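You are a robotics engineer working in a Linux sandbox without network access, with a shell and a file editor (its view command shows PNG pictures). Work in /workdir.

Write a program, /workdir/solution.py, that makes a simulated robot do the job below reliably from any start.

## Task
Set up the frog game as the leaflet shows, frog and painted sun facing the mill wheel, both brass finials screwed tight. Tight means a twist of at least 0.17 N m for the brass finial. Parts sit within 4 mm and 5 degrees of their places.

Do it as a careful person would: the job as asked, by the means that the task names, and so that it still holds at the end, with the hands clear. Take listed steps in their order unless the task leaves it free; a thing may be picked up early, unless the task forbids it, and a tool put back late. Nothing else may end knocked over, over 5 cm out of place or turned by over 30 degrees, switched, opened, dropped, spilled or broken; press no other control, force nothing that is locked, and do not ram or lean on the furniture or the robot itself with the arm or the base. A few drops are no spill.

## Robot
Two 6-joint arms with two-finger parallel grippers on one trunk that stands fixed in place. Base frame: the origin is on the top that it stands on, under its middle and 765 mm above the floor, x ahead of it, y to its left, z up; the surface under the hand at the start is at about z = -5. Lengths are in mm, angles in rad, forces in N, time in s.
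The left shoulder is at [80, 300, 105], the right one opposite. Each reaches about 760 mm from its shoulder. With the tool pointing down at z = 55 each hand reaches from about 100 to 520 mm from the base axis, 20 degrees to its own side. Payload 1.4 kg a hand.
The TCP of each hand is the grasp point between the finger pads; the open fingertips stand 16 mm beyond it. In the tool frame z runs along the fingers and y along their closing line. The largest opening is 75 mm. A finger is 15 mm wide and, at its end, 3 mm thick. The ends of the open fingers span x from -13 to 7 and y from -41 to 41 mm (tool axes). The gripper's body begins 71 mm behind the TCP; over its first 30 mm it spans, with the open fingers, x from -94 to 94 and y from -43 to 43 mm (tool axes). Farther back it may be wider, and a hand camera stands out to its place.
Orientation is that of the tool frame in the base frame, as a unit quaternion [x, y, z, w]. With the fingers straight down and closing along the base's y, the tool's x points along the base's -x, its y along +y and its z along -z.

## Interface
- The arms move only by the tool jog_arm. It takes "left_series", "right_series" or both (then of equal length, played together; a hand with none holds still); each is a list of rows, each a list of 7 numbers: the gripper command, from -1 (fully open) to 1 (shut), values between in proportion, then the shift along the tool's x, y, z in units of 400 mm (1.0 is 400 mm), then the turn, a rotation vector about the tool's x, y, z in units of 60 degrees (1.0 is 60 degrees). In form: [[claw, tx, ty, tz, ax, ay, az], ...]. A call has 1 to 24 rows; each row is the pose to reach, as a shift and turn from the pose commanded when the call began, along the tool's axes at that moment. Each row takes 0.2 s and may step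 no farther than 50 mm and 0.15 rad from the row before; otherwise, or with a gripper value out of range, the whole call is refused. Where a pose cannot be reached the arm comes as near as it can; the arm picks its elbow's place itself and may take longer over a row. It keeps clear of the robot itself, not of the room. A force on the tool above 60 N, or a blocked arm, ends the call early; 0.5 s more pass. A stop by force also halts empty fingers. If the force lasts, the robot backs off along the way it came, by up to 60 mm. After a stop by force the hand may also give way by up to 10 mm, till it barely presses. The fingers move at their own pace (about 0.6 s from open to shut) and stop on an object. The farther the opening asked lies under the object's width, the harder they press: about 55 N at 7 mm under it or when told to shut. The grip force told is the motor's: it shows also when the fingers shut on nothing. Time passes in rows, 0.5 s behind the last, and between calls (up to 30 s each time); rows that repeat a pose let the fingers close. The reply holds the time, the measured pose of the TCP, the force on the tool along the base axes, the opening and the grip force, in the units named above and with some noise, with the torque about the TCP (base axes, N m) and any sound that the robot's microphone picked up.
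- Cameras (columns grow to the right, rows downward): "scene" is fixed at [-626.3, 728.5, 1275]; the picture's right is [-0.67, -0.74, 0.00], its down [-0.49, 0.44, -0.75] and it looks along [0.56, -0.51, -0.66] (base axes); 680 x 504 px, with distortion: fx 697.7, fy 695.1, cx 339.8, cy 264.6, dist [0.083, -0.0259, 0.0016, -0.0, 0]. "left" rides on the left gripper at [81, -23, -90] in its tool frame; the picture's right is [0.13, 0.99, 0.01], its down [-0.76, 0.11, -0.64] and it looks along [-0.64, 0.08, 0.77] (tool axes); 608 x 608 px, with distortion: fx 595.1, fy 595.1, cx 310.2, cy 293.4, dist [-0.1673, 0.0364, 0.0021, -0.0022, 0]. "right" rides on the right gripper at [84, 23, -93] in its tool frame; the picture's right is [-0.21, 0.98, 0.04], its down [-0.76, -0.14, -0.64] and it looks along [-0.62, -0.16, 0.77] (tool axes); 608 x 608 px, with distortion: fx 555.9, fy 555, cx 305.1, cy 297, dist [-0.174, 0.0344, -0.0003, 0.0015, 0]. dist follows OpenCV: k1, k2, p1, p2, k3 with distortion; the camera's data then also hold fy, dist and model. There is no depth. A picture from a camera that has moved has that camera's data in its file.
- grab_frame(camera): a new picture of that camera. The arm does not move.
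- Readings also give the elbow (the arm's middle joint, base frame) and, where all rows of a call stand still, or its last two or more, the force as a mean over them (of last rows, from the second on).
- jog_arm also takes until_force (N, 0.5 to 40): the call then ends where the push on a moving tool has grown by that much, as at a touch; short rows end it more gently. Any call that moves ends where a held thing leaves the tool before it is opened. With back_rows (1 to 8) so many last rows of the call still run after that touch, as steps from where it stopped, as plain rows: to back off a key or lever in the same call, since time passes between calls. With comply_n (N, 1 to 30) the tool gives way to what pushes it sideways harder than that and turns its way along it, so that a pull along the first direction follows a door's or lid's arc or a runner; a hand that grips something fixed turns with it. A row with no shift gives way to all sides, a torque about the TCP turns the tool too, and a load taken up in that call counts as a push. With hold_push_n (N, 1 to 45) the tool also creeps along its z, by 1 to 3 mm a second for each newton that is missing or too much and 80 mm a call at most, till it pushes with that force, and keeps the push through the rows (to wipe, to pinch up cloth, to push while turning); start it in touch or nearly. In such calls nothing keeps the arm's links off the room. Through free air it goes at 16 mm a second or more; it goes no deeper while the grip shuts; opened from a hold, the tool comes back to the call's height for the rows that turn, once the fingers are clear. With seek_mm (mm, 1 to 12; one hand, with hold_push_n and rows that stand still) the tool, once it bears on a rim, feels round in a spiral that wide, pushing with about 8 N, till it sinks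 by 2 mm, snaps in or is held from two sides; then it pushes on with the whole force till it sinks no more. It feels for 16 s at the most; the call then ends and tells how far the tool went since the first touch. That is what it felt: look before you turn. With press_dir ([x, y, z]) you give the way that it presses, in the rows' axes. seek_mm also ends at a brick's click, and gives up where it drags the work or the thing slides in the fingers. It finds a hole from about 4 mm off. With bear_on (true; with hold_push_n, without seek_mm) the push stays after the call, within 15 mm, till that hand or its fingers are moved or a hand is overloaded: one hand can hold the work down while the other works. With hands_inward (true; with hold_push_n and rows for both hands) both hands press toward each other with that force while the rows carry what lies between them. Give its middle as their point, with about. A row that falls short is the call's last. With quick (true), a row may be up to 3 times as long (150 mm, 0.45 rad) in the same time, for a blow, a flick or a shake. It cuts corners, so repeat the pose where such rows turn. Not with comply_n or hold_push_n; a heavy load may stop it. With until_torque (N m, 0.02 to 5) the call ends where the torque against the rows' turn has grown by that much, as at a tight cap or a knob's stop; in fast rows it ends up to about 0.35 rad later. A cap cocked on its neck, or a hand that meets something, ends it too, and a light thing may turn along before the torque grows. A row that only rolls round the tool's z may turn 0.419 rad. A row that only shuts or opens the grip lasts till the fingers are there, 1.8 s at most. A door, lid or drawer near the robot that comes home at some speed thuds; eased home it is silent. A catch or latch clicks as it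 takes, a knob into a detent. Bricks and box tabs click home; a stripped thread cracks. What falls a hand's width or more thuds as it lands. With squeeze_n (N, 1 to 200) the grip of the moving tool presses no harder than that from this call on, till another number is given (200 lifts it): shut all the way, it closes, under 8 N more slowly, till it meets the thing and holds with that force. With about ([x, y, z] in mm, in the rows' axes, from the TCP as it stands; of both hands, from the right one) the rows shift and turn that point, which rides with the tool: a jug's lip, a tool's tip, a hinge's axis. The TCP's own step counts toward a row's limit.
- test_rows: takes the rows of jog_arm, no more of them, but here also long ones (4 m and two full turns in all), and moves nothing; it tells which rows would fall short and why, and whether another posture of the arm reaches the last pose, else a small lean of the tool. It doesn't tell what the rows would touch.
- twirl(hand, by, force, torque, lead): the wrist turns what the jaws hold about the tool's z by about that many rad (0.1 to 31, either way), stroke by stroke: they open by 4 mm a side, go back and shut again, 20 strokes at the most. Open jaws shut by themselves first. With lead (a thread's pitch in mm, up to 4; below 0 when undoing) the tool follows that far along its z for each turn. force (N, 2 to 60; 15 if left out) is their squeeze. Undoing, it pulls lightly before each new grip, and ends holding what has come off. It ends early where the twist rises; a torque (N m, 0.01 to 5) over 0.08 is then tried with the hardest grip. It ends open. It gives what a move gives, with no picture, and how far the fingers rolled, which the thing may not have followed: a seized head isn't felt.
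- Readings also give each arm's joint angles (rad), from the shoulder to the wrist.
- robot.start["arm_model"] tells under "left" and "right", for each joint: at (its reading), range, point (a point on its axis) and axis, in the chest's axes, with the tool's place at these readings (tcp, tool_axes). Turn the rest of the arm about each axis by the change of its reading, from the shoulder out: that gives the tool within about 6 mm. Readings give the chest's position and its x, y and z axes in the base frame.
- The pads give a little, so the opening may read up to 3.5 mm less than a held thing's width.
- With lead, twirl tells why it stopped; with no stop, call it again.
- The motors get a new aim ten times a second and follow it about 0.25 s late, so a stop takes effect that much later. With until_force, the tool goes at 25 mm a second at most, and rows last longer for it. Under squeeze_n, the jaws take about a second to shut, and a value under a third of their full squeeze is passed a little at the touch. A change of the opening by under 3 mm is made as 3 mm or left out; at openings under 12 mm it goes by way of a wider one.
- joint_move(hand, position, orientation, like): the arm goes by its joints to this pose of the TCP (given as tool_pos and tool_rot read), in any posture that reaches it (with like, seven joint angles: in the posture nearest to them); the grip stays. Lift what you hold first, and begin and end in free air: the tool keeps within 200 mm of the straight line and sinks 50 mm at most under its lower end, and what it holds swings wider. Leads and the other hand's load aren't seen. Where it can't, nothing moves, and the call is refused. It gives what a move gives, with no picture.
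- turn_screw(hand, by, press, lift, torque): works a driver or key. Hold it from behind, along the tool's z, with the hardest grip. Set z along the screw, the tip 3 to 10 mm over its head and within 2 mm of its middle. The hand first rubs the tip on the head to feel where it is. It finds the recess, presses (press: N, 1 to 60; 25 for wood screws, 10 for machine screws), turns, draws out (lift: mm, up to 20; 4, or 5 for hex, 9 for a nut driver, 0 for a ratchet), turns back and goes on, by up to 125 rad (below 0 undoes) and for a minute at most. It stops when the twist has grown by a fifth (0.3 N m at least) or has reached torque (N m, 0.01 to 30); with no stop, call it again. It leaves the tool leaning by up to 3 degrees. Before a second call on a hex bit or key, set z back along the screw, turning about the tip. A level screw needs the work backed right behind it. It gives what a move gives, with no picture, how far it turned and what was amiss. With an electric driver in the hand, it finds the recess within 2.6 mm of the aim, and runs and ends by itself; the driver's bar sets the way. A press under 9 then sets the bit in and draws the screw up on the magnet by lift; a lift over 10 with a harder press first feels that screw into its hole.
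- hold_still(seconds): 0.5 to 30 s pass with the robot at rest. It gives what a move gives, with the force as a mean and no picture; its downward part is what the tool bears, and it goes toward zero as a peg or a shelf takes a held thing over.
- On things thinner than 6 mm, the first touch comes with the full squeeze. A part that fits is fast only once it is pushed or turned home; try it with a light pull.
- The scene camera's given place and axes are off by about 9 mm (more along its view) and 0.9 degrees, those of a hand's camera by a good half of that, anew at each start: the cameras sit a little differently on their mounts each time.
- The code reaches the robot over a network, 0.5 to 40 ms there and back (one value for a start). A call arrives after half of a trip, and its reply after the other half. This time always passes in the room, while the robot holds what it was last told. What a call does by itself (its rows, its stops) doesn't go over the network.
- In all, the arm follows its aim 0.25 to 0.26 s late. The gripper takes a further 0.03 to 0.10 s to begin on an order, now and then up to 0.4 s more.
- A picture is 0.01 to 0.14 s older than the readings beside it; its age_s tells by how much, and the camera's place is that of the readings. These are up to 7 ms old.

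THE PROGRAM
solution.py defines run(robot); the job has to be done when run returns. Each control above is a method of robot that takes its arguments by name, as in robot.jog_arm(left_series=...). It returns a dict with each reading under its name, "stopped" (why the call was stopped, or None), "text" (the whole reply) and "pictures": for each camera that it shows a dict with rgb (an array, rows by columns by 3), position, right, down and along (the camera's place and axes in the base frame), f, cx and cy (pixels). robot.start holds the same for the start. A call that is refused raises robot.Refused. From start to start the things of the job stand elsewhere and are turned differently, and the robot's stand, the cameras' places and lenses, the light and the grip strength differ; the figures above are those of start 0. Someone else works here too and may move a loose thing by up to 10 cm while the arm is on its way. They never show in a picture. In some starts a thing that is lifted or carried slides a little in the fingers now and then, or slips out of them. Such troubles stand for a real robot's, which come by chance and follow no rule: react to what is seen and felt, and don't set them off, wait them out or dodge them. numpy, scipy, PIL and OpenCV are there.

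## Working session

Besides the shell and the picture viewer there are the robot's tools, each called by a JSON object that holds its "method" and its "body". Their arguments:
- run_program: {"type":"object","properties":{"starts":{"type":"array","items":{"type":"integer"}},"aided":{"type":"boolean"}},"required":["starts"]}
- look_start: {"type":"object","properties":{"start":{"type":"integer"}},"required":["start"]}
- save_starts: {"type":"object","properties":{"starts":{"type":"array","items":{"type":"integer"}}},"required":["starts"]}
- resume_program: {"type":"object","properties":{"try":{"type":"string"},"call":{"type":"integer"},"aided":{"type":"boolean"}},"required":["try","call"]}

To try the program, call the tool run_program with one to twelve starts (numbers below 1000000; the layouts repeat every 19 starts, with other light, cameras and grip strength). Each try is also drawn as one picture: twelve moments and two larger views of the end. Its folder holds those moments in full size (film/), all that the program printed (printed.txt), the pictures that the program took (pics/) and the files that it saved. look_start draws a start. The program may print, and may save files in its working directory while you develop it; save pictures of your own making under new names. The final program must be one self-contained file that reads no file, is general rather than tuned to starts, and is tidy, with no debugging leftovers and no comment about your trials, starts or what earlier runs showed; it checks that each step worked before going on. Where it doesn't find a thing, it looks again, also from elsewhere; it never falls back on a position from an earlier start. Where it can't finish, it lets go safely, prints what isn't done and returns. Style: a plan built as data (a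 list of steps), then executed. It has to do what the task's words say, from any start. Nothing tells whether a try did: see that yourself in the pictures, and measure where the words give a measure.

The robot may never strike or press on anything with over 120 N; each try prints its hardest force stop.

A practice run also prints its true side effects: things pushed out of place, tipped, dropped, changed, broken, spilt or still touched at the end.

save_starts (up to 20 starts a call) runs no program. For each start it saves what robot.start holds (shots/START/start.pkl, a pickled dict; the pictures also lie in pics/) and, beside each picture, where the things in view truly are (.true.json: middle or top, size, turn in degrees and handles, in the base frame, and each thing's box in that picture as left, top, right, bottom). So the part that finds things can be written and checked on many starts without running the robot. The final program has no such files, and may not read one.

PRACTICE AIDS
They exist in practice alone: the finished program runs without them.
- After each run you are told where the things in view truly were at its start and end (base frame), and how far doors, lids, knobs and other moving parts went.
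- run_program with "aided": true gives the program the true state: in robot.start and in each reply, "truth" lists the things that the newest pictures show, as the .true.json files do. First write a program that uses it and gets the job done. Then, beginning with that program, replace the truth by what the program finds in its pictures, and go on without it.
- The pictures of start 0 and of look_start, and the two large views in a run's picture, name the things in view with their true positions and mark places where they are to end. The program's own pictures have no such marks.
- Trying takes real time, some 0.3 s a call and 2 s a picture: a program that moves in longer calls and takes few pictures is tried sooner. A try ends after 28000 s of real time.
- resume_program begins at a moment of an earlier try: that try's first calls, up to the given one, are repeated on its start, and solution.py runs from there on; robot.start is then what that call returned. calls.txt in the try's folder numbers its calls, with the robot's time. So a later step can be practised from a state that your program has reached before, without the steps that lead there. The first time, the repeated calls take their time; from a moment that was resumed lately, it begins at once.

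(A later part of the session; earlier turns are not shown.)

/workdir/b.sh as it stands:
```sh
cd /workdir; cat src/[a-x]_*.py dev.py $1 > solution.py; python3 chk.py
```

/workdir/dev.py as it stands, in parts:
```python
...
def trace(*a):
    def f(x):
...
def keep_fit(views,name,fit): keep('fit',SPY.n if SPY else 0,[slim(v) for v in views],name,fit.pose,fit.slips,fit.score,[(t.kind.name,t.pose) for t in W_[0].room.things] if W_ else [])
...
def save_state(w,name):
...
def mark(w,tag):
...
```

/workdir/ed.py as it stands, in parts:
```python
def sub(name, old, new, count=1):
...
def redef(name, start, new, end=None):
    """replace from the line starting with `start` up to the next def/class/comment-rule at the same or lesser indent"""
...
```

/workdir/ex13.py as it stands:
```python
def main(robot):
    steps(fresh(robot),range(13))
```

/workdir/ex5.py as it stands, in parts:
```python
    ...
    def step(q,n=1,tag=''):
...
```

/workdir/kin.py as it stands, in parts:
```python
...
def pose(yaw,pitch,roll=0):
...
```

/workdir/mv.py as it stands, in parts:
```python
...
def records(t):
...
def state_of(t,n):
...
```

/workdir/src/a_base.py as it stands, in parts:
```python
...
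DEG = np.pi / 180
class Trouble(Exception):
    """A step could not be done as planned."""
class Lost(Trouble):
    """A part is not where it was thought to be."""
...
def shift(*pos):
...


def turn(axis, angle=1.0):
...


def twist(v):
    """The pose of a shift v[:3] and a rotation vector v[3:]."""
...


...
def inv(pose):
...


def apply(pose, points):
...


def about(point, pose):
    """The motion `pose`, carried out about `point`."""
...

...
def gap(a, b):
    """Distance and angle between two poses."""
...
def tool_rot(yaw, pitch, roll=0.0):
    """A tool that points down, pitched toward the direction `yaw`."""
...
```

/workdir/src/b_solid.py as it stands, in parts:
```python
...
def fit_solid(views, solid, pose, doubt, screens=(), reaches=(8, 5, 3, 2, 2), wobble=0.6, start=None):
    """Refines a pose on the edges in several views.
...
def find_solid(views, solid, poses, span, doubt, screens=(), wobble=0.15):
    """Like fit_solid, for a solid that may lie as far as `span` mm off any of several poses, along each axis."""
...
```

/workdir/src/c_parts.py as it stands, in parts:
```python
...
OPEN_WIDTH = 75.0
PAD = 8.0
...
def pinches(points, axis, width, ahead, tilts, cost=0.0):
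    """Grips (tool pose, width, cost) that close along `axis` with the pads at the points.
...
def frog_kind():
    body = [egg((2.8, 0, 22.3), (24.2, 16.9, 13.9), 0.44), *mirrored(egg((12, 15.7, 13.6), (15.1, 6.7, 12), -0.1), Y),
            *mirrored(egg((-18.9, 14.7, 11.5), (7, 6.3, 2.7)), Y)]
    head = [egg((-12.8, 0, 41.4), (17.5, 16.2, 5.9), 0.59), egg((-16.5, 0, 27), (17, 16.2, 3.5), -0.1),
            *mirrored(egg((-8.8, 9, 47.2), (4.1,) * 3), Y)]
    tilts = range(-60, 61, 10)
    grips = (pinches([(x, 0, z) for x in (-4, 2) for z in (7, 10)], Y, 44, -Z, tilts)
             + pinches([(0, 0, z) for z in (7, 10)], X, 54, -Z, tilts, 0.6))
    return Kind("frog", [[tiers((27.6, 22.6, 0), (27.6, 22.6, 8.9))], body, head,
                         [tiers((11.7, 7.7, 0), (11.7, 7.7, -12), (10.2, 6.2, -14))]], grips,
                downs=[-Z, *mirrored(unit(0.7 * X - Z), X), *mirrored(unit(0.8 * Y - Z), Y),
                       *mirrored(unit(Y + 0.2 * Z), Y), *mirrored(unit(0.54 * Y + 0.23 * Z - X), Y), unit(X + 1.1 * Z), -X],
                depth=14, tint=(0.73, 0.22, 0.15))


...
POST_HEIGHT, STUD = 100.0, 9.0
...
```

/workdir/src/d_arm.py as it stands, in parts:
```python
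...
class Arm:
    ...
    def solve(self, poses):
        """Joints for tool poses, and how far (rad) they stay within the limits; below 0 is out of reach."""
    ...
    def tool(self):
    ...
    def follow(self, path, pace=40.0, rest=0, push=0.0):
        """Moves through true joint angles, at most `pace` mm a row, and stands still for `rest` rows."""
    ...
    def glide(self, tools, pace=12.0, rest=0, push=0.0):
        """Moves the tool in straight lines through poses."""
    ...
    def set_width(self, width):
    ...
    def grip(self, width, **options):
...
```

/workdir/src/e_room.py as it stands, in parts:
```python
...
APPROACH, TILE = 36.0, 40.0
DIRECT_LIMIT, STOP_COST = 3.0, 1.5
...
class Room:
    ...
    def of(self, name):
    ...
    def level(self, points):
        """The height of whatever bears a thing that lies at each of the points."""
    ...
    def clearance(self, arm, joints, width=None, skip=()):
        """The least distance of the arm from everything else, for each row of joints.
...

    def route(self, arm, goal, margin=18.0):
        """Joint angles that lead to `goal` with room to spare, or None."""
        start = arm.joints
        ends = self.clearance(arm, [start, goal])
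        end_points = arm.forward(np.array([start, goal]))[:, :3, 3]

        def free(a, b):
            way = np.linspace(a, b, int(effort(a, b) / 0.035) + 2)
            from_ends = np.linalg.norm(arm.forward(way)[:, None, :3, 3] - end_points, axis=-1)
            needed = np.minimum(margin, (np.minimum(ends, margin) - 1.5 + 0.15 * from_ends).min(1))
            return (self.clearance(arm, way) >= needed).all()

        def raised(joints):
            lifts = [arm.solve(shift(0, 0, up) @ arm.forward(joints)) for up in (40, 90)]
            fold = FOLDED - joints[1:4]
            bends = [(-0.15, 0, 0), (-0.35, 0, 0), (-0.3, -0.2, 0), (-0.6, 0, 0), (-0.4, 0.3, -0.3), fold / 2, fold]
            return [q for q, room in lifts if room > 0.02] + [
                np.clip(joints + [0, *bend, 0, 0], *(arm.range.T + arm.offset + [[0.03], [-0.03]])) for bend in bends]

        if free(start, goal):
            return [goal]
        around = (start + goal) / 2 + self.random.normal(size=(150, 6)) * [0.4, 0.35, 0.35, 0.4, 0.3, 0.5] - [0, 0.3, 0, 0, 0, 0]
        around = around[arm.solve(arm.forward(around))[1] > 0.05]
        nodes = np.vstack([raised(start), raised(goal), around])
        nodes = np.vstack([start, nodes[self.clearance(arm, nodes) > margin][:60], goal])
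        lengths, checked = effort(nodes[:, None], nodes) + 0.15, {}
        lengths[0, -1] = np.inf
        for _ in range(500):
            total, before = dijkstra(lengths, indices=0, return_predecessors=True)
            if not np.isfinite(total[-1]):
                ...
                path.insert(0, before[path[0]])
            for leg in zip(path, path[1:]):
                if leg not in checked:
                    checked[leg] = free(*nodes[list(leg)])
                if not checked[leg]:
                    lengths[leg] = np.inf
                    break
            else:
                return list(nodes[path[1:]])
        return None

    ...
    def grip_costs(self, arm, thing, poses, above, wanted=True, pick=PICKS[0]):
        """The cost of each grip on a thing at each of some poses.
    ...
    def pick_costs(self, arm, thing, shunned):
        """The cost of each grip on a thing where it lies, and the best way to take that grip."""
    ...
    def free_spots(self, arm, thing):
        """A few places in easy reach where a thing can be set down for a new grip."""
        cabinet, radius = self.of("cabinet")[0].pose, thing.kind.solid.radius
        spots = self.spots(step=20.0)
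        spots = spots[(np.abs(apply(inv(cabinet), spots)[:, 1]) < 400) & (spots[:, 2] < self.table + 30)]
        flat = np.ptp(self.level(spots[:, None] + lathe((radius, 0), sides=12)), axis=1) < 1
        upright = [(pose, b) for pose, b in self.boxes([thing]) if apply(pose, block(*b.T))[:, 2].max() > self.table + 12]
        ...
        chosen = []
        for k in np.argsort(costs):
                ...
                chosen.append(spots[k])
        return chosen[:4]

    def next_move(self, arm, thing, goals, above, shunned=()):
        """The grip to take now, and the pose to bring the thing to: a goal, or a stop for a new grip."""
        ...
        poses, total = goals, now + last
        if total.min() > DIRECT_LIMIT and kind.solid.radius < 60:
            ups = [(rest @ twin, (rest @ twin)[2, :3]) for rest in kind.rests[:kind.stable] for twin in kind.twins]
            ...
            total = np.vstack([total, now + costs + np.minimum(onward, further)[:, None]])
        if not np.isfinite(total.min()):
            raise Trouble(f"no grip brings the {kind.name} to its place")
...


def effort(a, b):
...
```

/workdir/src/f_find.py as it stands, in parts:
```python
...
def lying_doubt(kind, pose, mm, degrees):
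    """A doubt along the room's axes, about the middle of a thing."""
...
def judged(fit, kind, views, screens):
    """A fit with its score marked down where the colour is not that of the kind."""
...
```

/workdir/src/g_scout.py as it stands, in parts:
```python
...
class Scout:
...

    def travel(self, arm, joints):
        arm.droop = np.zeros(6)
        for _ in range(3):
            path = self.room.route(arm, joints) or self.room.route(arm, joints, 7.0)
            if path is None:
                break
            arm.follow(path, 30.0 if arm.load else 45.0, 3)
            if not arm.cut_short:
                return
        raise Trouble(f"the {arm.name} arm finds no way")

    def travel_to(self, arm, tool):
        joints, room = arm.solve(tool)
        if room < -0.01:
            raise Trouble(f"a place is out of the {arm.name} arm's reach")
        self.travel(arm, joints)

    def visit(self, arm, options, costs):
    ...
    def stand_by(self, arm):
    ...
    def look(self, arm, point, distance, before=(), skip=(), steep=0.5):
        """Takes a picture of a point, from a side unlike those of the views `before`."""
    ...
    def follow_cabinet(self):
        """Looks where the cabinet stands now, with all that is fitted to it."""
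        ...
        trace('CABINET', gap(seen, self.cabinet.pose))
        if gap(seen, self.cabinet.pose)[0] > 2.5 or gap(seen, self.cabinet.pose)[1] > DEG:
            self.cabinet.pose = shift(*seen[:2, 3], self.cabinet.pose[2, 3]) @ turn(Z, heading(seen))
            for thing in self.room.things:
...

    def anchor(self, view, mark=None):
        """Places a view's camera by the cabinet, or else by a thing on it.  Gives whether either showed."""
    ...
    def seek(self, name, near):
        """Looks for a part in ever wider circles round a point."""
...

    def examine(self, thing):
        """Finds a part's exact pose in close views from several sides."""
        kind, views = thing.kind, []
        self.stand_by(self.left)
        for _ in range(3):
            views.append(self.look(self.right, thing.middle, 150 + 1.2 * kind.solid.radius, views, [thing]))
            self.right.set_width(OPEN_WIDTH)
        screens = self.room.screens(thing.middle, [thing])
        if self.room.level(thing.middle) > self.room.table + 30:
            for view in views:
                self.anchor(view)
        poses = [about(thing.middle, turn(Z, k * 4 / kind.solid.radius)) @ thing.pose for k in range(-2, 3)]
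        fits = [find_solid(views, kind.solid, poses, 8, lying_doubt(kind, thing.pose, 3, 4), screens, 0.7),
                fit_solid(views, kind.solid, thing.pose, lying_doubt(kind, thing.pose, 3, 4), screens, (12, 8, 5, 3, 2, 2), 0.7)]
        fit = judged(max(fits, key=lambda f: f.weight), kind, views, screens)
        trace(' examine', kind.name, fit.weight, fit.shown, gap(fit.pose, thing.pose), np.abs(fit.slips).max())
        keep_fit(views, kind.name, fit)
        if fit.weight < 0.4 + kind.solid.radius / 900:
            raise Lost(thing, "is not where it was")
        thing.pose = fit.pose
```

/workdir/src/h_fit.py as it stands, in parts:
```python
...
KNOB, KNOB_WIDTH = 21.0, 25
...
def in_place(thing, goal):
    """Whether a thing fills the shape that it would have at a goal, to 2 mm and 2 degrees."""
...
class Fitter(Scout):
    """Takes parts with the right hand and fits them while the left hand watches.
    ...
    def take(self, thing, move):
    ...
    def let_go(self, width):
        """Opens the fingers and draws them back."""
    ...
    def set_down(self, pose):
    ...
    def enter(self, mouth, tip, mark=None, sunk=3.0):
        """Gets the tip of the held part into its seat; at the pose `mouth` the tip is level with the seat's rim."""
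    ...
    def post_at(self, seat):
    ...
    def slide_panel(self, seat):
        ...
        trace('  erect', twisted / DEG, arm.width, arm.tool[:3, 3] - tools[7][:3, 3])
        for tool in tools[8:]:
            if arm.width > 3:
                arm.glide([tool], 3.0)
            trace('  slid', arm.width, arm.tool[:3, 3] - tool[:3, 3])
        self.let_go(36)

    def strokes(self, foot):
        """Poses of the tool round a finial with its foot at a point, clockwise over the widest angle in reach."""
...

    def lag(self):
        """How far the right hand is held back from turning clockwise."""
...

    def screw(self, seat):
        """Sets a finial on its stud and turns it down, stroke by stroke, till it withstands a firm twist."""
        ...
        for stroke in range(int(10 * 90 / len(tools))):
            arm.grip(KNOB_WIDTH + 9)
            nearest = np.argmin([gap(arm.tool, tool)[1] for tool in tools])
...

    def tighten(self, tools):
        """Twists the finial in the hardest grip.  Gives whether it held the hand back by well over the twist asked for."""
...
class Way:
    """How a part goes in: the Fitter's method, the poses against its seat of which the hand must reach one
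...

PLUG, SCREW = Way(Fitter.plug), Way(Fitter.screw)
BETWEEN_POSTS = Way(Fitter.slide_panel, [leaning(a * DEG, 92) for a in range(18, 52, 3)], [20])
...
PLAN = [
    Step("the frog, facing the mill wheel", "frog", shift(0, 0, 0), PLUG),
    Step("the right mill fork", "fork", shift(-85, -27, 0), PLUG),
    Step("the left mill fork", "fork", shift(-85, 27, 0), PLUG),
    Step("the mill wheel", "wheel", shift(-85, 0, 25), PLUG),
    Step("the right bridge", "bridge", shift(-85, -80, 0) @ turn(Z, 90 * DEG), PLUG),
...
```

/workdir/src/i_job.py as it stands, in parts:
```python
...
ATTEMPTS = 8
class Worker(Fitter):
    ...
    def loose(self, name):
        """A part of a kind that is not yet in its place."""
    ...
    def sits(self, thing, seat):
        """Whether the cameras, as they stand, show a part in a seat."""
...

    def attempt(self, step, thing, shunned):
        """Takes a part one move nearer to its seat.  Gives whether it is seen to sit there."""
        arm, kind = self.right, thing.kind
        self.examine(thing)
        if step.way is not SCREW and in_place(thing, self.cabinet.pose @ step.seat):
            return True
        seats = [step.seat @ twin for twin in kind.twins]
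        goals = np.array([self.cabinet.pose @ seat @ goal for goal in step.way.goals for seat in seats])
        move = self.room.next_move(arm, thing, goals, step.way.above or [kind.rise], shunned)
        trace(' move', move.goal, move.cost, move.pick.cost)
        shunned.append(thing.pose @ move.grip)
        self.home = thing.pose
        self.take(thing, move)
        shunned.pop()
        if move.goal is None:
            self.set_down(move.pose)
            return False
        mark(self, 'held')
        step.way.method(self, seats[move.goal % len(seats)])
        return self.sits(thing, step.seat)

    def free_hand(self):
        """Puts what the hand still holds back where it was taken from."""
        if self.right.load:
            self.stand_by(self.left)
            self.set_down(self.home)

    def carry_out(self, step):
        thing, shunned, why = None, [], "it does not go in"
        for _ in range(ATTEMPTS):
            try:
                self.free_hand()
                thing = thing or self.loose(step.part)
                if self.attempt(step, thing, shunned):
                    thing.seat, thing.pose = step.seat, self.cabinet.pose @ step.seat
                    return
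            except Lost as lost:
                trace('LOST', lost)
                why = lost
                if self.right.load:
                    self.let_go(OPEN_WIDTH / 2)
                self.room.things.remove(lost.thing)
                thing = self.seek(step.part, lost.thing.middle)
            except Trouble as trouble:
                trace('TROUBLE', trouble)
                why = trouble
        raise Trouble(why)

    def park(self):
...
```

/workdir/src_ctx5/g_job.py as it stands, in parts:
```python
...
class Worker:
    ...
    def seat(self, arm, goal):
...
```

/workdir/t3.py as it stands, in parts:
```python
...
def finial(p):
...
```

```bash
cd /workdir; cat > tru.py <<'EOF'
from mv import *
t=sys.argv[1]; last={}
a,b=(int(sys.argv[3]),int(sys.argv[4])) if len(sys.argv)>3 else (0,1e9)
for r in records(t):
    if r[0]=='truth' and a<=r[1]<=b:
        for x in r[2]:
            if any(k in x['name'] for k in sys.argv[2].split(',')):
                c=np.array(x['centre']); L=last.setdefault(x['name'],[])
                if all(np.linalg.norm(c-p)>1.5 for p in L[-4:]): L.append(c); print(r[1],x['name'],c,x['yaw'],x['tilt'])
EOF
python3 tru.py 038_start10 cabinet,leaflet,post,panel 719 1400; ls runs/038_start10/film; sed -n '764,770p;853,861p' runs/038_start10/calls.txt | tr '\n' ';'
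```

```text
719 frog game cabinet [ 405. -252.   30.] -94.0 0
719 grooved post [ 505. -384.  102.] 176.0 0
719 grooved post [ 523. -135.  102.] 175.0 0
719 sun panel [ 514. -259.  124.] -94.0 0
719 frog game leaflet [ 614. -468.  132.] -94.0 0
866 frog game cabinet [ 405. -254.   30.] -97.0 0
866 grooved post [ 497. -392.  102.] 173.0 0
866 grooved post [ 530. -145.  102.] 172.0 0
866 sun panel [ 514. -268.  124.] -98.0 0
884 grooved post [ 499. -392.  115.] 174.0 2
893 frog game cabinet [ 401. -215.   30.] -97.0 0
893 grooved post [ 235. -185.  170.] 156.0 47
893 grooved post [ 526. -105.  102.] 171.0 0
893 sun panel [ 499. -232.  124.] -102.0 0
898 grooved post [ 485. -349.  130.] 171.0 1
898 sun panel [ 513. -234.  124.] -96.0 1
910 grooved post [ 494. -351.  129.] 171.0 1
910 sun panel [ 518. -235.  124.] -93.0 1
915 grooved post [ 499. -351.  130.] 170.0 3
915 sun panel [ 521. -235.  124.] -92.0 1
925 grooved post [ 501. -352.  130.] 169.0 5
925 grooved post [ 526. -105.  102.] 171.0 0
930 grooved post [ 503. -352.  130.] 169.0 6
930 sun panel [ 523. -235.  124.] -90.0 2
946 grooved post [ 461. -348.  124.] 167.0 30
946 sun panel [ 527. -235.  124.] -87.0 5
950 grooved post [ 458. -347.  125.] 167.0 28
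960 grooved post [ 455. -348.  125.] 168.0 29
960 grooved post [ 526. -105.  102.] 171.0 0
977 grooved post [ 450. -347.  127.] 169.0 31
977 sun panel [ 529. -235.  123.] -86.0 6
986 grooved post [ 194. -188.  280.] -63.0 130
992 grooved post [ 448. -346.  123.] 169.0 32
1000 grooved post [ 193. -184.  280.] -63.0 130
1000 grooved post [ 527. -105.  102.] 172.0 0
1011 grooved post [ 457. -397.   21.] 47.0 96
1011 sun panel [ 633. -211.    2.] -82.0 90
1213 frog game leaflet [ 717. -485.  132.] -114.0 0
00_1169s.png
01_1297s.png
02_1367s.png
03_1515s.png
04_1596s.png
05_1771s.png
06_1865s.png
07_2069s.png
08_2178s.png
09_2417s.png
10_2545s.png
11_2785s.png
764 1487.6 s jog_arm;765 1488.6 s jog_arm;766 1491.1 s jog_arm;767 1492.5 s jog_arm;768 1497.0 s jog_arm;769 1498.2 s jog_arm;770 1498.9 s jog_arm;853 1705.6 s jog_arm;854 1706.7 s jog_arm;855 1707.6 s jog_arm;856 1711.6 s jog_arm;857 1713.0 s jog_arm;858 1716.1 s jog_arm;859 1716.8 s jog_arm;860 1717.8 s jog_arm;861 1719.1 s jog_arm;
```

View /workdir/runs/038_start10/film.png

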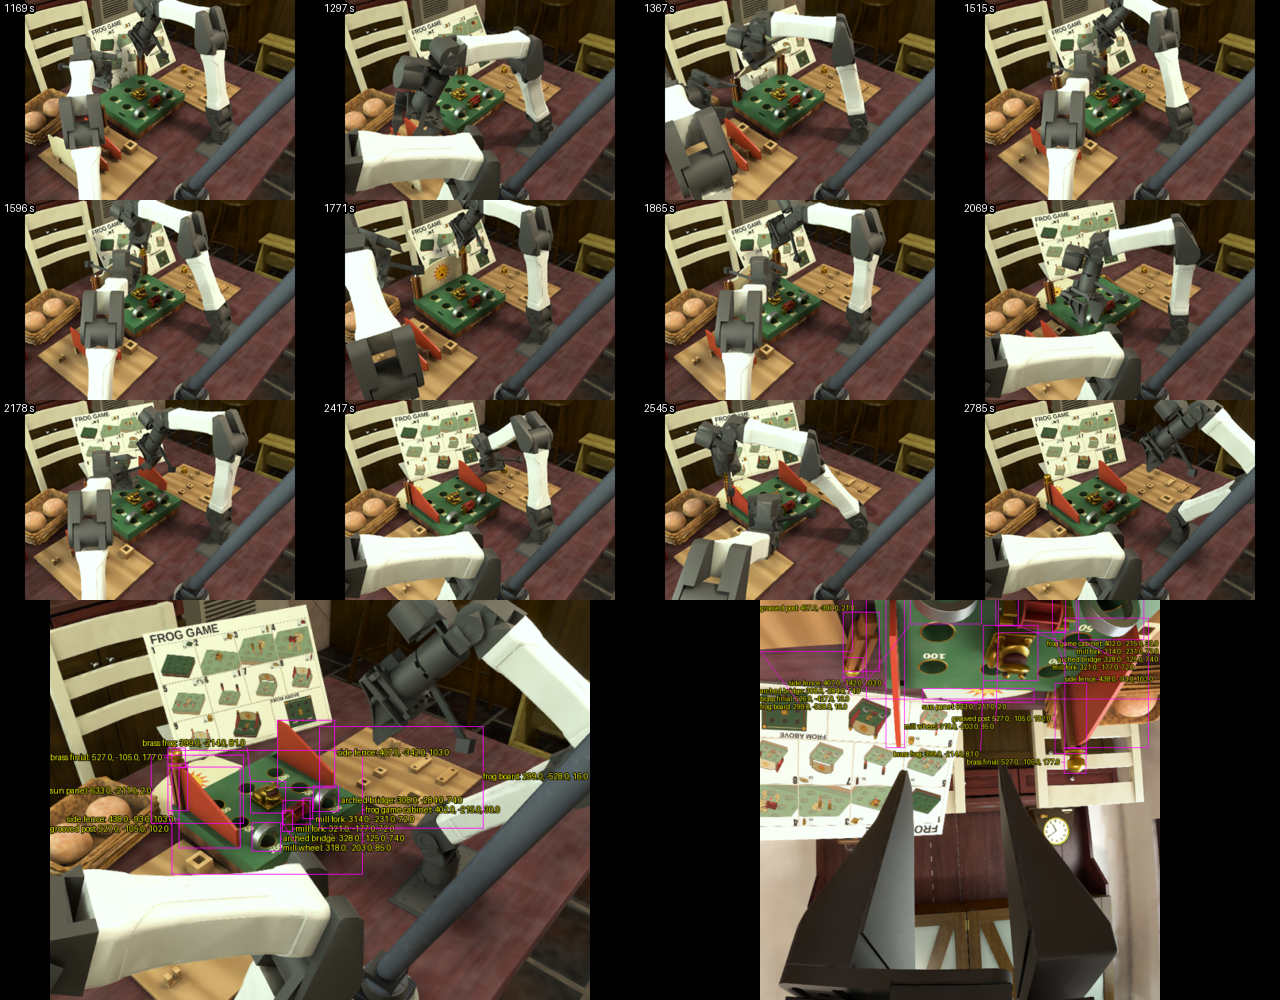

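```bash
cd /workdir; sed -n '720,723p;744,756p' runs/037_start10/calls.txt | tr '\n' ';'; grep -h "reach" runs/0*/log.txt runs/0*/printed.txt 2>/dev/null | cut -c1-330 | sort | uniq | head -8
```

```text
720 1386.0 s grab_frame;721 1390.9 s jog_arm;722 1393.7 s jog_arm;723 1395.6 s jog_arm;744 1440.2 s jog_arm;745 1442.7 s jog_arm;746 1447.4 s jog_arm;747 1448.7 s jog_arm;748 1452.0 s jog_arm;749 1453.8 s jog_arm;750 1455.1 s jog_arm;751 1456.2 s jog_arm;752 1457.3 s jog_arm;753 1458.4 s jog_arm;754 1459.2 s jog_arm;755 1460.1 s jog_arm;756 1461.2 s jog_arm;    raise Trouble(f"a place is out of the {arm.name} arm's reach")
   ! left hand out of reach, approached as far as the arm can: row 1 (row 1: joint 4 at its end (1 is at the shoulder); short by 19.0 mm and 0.07 rad)
   ! left hand out of reach, approached as far as the arm can: row 1 (row 1: joint 4 at its end (1 is at the shoulder); short by 22.0 mm and 0.122 rad)
   ! left hand out of reach, approached as far as the arm can: row 1 (row 1: joint 4 at its end (1 is at the shoulder); short by 8.0 mm and 0.052 rad)
   ! left hand out of reach, approached as far as the arm can: row 1 (row 1: joint 4 at its end (1 is at the shoulder); short by 8.0 mm and 0.07 rad)
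   ! left hand out of reach, approached as far as the arm can: row 1 (row 1: the arm would meet the other arm; short by 36.0 mm and 0.052 rad)
   ! left hand out of reach, approached as far as the arm can: row 2 (row 2: joint 4 at its end (1 is at the shoulder); short by 6.0 mm and 0.0 rad)
   ! left hand out of reach, approached as far as the arm can: row 3 (row 3: joint 4 at its end (1 is at the shoulder); short by 13.0 mm and 0.105 rad)
```

```bash
cd /workdir; python3 - <<'EOF'
from ed import *
redef('g_','    def travel(','''
    def travel(self, arm, joints):
        """Takes an arm to a row of joints.  Where it is stopped, it goes back and tries another way."""
        arm.droop, dead_ends = np.zeros(6), []
        for margin in (18.0, 7.0, 12.0, 5.0):
            path = self.room.route(arm, joints, margin, dead_ends)
            if path is not None:
                arm.follow(path, 30.0 if arm.load else 45.0, 3)
                if not arm.cut_short:
                    return
                dead_ends.append(arm.joints)
                way = np.vstack([np.linspace(a, b, 30) for a, b in zip(path, path[1:])])
                way = way[effort(way, arm.joints).argmin()::-1]
                trace('DEAD END', arm.name, arm.joints, joints)
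                arm.follow(way[np.maximum.accumulate(effort(way, way[0])) < 0.5], 30.0)
        raise Trouble(f"the {arm.name} arm finds no way")
''')
sub('e_','def route(self, arm, goal, margin=18.0):\n        """Joint angles that lead to `goal` with room to spare, or None."""',
 'def route(self, arm, goal, margin, dead_ends):\n        """Rows of joints from the present one to `goal`, with room to spare and round the dead ends, or None."""')
sub('e_','''            return (self.clearance(arm, way) >= needed).all()
''','''            return all(effort(way, end).min() > 0.25 for end in dead_ends) and (self.clearance(arm, way) >= needed).all()
''')
sub('e_','            return [goal]\n','            return [start, goal]\n')
sub('e_','return list(nodes[path[1:]])','return list(nodes[path])')
sub('g_','''        if gap(seen, self.cabinet.pose)[0] > 2.5 or gap(seen, self.cabinet.pose)[1] > DEG:
''','''        if np.greater(gap(seen, self.cabinet.pose), (2, 0.6 * DEG)).any():
''')
redef('g_','    def examine','''
    def examine(self, thing):
        """Finds a part's exact pose in close views from several sides."""
        kind, views, on_cabinet = thing.kind, [], self.room.level(thing.middle) > self.room.table + 30
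        self.stand_by(self.left)
        if on_cabinet:
            place = inv(self.cabinet.pose) @ thing.pose
            self.follow_cabinet()
            thing.pose = self.cabinet.pose @ place
        for _ in range(3):
            views.append(self.look(self.right, thing.middle, 150 + 1.2 * kind.solid.radius, views, [thing]))
            self.right.set_width(OPEN_WIDTH)
        wobbles = [0.2 if on_cabinet and self.anchor(view) else 0.7 for view in views]
        screens, doubt = self.room.screens(thing.middle, [thing]), lying_doubt(kind, thing.pose, 3, 4)
        poses = [about(thing.middle, turn(Z, k * 4 / kind.solid.radius)) @ thing.pose for k in range(-2, 3)]
        fits = [find_solid(views, kind.solid, poses, 8, doubt, screens, wobbles),
                fit_solid(views, kind.solid, thing.pose, doubt, screens, (12, 8, 5, 3, 2, 2), wobbles)]
        fit = judged(max(fits, key=lambda f: f.weight), kind, views, screens)
        trace(' examine', kind.name, fit.weight, fit.shown, gap(fit.pose, thing.pose), np.abs(fit.slips).max())
        keep_fit(views, kind.name, fit)
        if fit.weight < 0.4 + kind.solid.radius / 900:
            raise Lost(thing, "is not where it was")
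        thing.pose = fit.pose
''')
redef('h_','    def screw','''
    def set_on_stud(self, seat):
        self.enter(seat @ shift(0, 0, STUD), np.zeros(3), self.post_at(seat), 1.0)
        self.let_go(KNOB_WIDTH + 12)

    def screw_down(self, finial):
        """Turns a finial down its stud, stroke by stroke, till it withstands a firm twist."""
        arm, knob = self.right, apply(finial.pose, KNOB * Z)
        tools = self.strokes(knob)
        middle, lowest = len(tools) // 2, self.cabinet.pose[2, 3] + POST_HEIGHT + KNOB
        arm.set_width(KNOB_WIDTH + 12)
        self.travel_to(arm, shift(knob) @ tools[middle] @ shift(0, 0, -APPROACH))
        arm.glide([shift(knob) @ tools[middle]], 9.0)
        back = tools[middle::-1]
        try:
            for _ in range(10 * 90 // len(tools)):
                arm.glide(shift(knob) @ back, 44.0, 1)
                arm.grip(0, squeeze_n=18)
                pulls = [self.side_pull(knob)]
                arm.glide(shift(knob - 3 * Z) @ tools, 32.0, 1)
                pulls.append(self.side_pull(knob))
                trace('  stroke', len(tools), arm.width, self.lag() / DEG, apply(arm.tool, PAD * Z) - knob, *pulls)
                knob = np.maximum(knob + 0.3 * sum(pulls) - len(tools) / 90 * Z, (-np.inf, -np.inf, lowest))
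                if self.lag() > 1.2 * DEG and self.tighten(shift(knob) @ tools):
                    return
                arm.grip(KNOB_WIDTH + 10)
                back = tools[np.argmin([gap(arm.tool, tool)[1] for tool in tools])::-1]
            raise Trouble("the finial does not go tight")
        finally:
            finial.pose = shift(knob - KNOB * Z)
            self.let_go(KNOB_WIDTH + 12)

    def side_pull(self, knob):
        """How far the gripped finial has drawn the hand along its closing line from where the knob was thought to be."""
        arm = self.right
        off = apply(arm.tool, PAD * Z) - knob
        if abs(arm.width - KNOB_WIDTH) > 4 or np.linalg.norm(off[:2]) > 6:
            raise Trouble("the fingers are off the finial")
        return (off @ arm.tool[:3, 1]) * arm.tool[:3, 1]
''')
redef('h_','    def strokes','''
    def strokes(self, knob):
        """Poses of the tool against a finial's knob at a point, clockwise over the widest angle in reach."""
        arm, best = self.right, []
        yaws = np.arctan2(*(knob - arm.base)[1::-1]) + np.arange(72, -73, -4) * DEG
        for pitch in np.arange(44, 70, 4) * DEG:
            tools = np.array([tool_rot(yaw, pitch) @ shift(0, 0, -PAD) for yaw in yaws])
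            joints, room = arm.solve(shift(knob) @ tools)
            free = room > 0.06
            free[free] = self.room.clearance(arm, joints[free], KNOB_WIDTH + 10, self.room.of("finial")) > 3
            runs = [[k for k, _ in run] for clear, run in itertools.groupby(enumerate(free), lambda f: f[1]) if clear]
            best = max([best] + [tools[run][max(0, len(run) - 31) // 2:][:31] for run in runs], key=len)
        if len(best) < 6:
            raise Trouble("the hand has no room to turn the finial")
        return best
''')
sub('h_','Way(Fitter.screw)','Way(Fitter.set_on_stud)')
sub('h_','arm.grip(KNOB_WIDTH + 9)','arm.grip(KNOB_WIDTH + 10)')
sub('h_','''        for tool in tools[8:]:
            if arm.width > 3:
                arm.glide([tool], 3.0)
            trace('  slid', arm.width, arm.tool[:3, 3] - tool[:3, 3])
''','''        if arm.width > 3:
            arm.glide(tools[8:], 7.0)
        trace('  slid', arm.width, arm.tool[:3, 3] - tools[-1][:3, 3])
''')
redef('i_','    def attempt','''
    def attempt(self, step, thing, shunned):
        """Takes a part one move nearer to its seat.  Gives whether it is seen to sit there."""
        arm, kind = self.right, thing.kind
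        self.examine(thing)
        if step.way is SCREW and gap(thing.pose, self.cabinet.pose @ step.seat)[0] < 1.5 * STUD:
            self.screw_down(thing)
            self.examine(thing)
            return in_place(thing, self.cabinet.pose @ step.seat)
        if in_place(thing, self.cabinet.pose @ step.seat):
            return True
        seats = [step.seat @ twin for twin in kind.twins]
        goals = np.array([self.cabinet.pose @ seat @ goal for goal in step.way.goals for seat in seats])
        move = self.room.next_move(arm, thing, goals, step.way.above or [kind.rise], shunned)
        trace(' move', move.goal, move.cost, move.pick.cost)
        shunned.append(thing.pose @ move.grip)
        self.home = thing.pose
        self.take(thing, move)
        shunned.pop()
        if move.goal is None:
            self.set_down(move.pose)
            return False
        mark(self, 'held')
        step.way.method(self, seats[move.goal % len(seats)])
        return step.way is not SCREW and self.sits(thing, step.seat)
''')
redef('i_','    def carry_out','''
    def carry_out(self, step):
        thing, last_seen, shunned, why = None, None, [], "it does not go in"
        for _ in range(ATTEMPTS):
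            try:
                self.free_hand()
                thing = thing or (self.loose(step.part) if last_seen is None else self.seek(step.part, last_seen))
                if self.attempt(step, thing, shunned):
                    thing.seat, thing.pose = step.seat, self.cabinet.pose @ step.seat
                    return
            except Lost as lost:
                trace('LOST', lost)
                if self.right.load:
                    self.let_go(OPEN_WIDTH / 2)
                self.room.things.remove(lost.thing)
                thing, last_seen, why = None, lost.thing.middle, lost
            except Trouble as trouble:
                trace('TROUBLE', trouble)
                why = trouble
        raise Trouble(why)
''')
EOF
sh b.sh ex13.py
cat > t39.py <<'EOF'
from mv import *
import os
t='035_start14'; n=sorted(int(f[1:-4]) for f in os.listdir('runs/'+t) if f.startswith('s') and f.endswith('.pkl') and f[1].isdigit())[0]
w=state_of(t,n); R=w.right; f=w.room.of('frog')[0]; K=f.kind
print(f.pose, f.middle-R.base)
now,p=w.room.pick_costs(R,f,[])
last=w.room.grip_costs(R,f,w.cabinet.pose,[K.rise])[0]
for g,wd,a,b in zip(K.grips,K.widths,now,last):
    if wd==54 and (np.isfinite(a) or np.isfinite(b)): print(apply(g,PAD*Z),g[:3,2],g[:3,1],round(a,2),round(b,2))
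print(np.isfinite(now).sum(),np.isfinite(last).sum(),w.room.free_spots(R,f))
for r in K.rests: print(r[2])
EOF
python3 t39.py
```

```text
ATTR? min 1306
ATTR? min 969
ATTR? clip 1307
[[   0.27    0.21   -0.94   24.91]
 [   0.96   -0.04    0.26 -481.03]
 [   0.02   -0.98   -0.21   26.62]
 [   0.      0.      0.      1.  ]] [ -54.01 -178.89  -82.45]
[0. 0. 7.] [ 0.   -0.64 -0.77] [-1. -0. -0.] inf 4.39
[0. 0. 7.] [ 0.    0.64 -0.77] [1. 0. 0.] inf 3.7
[0. 0. 7.] [ 0.    0.87 -0.5 ] [1. 0. 0.] 3.14 inf
[ 0.  0. 10.] [ 0.    0.87 -0.5 ] [1. 0. 0.] 3.24 inf
2 22 [array([ -28.66, -575.12,    1.72]), array([121.66, -13.51,   1.72]), array([ -48.77, -469.31,    1.72]), array([ 102.51, -111.66,    1.72])]
[ 0.  0.  1. 14.]
[-0.63  0.    0.78 17.3 ]
[ 0.63  0.    0.78 17.3 ]
[ 0.   -0.65  0.76 14.67]
[ 0.    0.65  0.76 14.67]
[ 0.02 -0.98 -0.2  24.78]
[ 0.02  0.98 -0.2  24.78]
[ 0.86 -0.46 -0.2  36.08]
[ 0.86  0.46 -0.2  36.08]
[-0.67  0.   -0.74 33.43]
[ 0.97  0.    0.23 26.84]
```

```bash
cd /workdir; python3 - <<'EOF'
from ed import *
s=open('/workdir/src/e_room.py').read()
i=s.index("        if total.min() > DIRECT_LIMIT"); j=s.index("        if not np.isfinite(total.min()):")
s=s[:i]+'''        rests = [max((rest @ twin for twin in kind.twins), key=lambda r: r[2, :3] @ thing.pose[2, :3])
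                 for rest in kind.rests[:kind.stable]]
        same = np.argmax([rest[2, :3] @ thing.pose[2, :3] for rest in rests])
        for limit, count, choice in ((DIRECT_LIMIT, 4, {0, same}), (4 * DIRECT_LIMIT, 2, range(len(rests)))):
            if total.min() > limit and kind.solid.radius < 80:
                stops = np.reshape([shift(spot) @ turn(Z, yaw * DEG) @ rests[k] for spot in self.free_spots(arm, thing)[:count]
                                    for yaw in range(0, 360, 20) for k in choice], (-1, 4, 4))
                costs = self.grip_costs(arm, thing, stops, [20])
                onward = STOP_COST + (costs + last.min(0) + kind.costs).min(1)
                further = STOP_COST + (costs + (costs + onward[:, None]).min(0, initial=np.inf) + kind.costs).min(1)
                poses = np.concatenate([poses, stops])
                total = np.vstack([total, now + costs + np.minimum(onward, further)[:, None]])
'''+s[j:]
s=s.replace("        return chosen[:4]\n","        return chosen\n")
open('/workdir/src/e_room.py','w').write(s)
sub('c_','''    tilts = range(-60, 61, 10)
    grips = (pinches([(x, 0, z) for x in (-4, 2) for z in (7, 10)], Y, 44, -Z, tilts)
             + pinches([(0, 0, z) for z in (7, 10)], X, 54, -Z, tilts, 0.6))''','''    tilts, steep = range(-60, 61, 10), [*range(-160, -60, 10), *range(70, 161, 10)]
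    grips = (pinches([(x, 0, z) for x in (-4, 2) for z in (7, 10)], Y, 44, -Z, tilts) + pinches([5 * Z], Y, 44, -Z, steep)
             + pinches([7 * Z, 10 * Z], X, 54, -Z, tilts, 0.6) + pinches([5 * Z], X, 54, -Z, steep, 0.6))''')
EOF
cat > t39.py <<'EOF'
from mv import *
import os
t='035_start14'; n=sorted(int(f[1:-4]) for f in os.listdir('runs/'+t) if f.startswith('s') and f.endswith('.pkl') and f[1].isdigit())[0]
w=state_of(t,n); R=w.right; f=w.room.of('frog')[0]; K=f.kind
save_state(w,'sv/d14.pkl')
def go(f,st):
    K=f.kind; goals=np.array([w.cabinet.pose@st.seat@tw for tw in K.twins])
    for _ in range(5):
        t0=time.time()
        try: m=w.room.next_move(R,f,goals,[K.rise])
        except Trouble as e: print('   ',e,round(time.time()-t0)); return
        print('   ',f.pose[2,:3],m.goal,round(m.cost,1),round(m.pick.cost,1),m.width,round(time.time()-t0),'s')
        if m.goal is not None: return
        f.pose=m.pose
go(f,PLAN[0])
for k in (5,7,9,10):
    print(k); f.pose=shift(130,-600,w.room.table)@turn(Z,k)@K.rests[k]; go(f,PLAN[0])
f.pose=shift(900,900,0)
p=w.room.of('post')[0]; print('post'); p.pose=shift(130,-600,w.room.table)@turn(Z,1)@p.kind.rests[1]; go(p,PLAN[6])
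EOF
python3 t39.py
```

```text
    [ 0.02 -0.98 -0.21] None 7.3 0 54 2 s
    [ 0.   -0.65  0.76] None 3.7 0 54 1 s
    [0. 0. 1.] 0 0.6 0 44 0 s
5
    [ 0.02 -0.98 -0.2 ] None 7.2 0 54 2 s
    [ 0.   -0.65  0.76] 0 3.2 1.8 44 1 s
7
    [ 0.86 -0.46 -0.2 ] None 8.8 0 44 1 s
    [ 0.86 -0.46 -0.2 ] None 5.1 1.2 44 1 s
    [0. 0. 1.] 0 0.6 0 44 0 s
9
    [-0.67  0.   -0.74] None 6.6 0 44 3 s
    [-0.63  0.    0.78] 0 0.7 0 44 0 s
10
    [0.97 0.   0.23] None 3.2 0 44 1 s
    [0. 0. 1.] 0 0.7 0 44 0 s
post
    the post can't be gripped where it is 0
```

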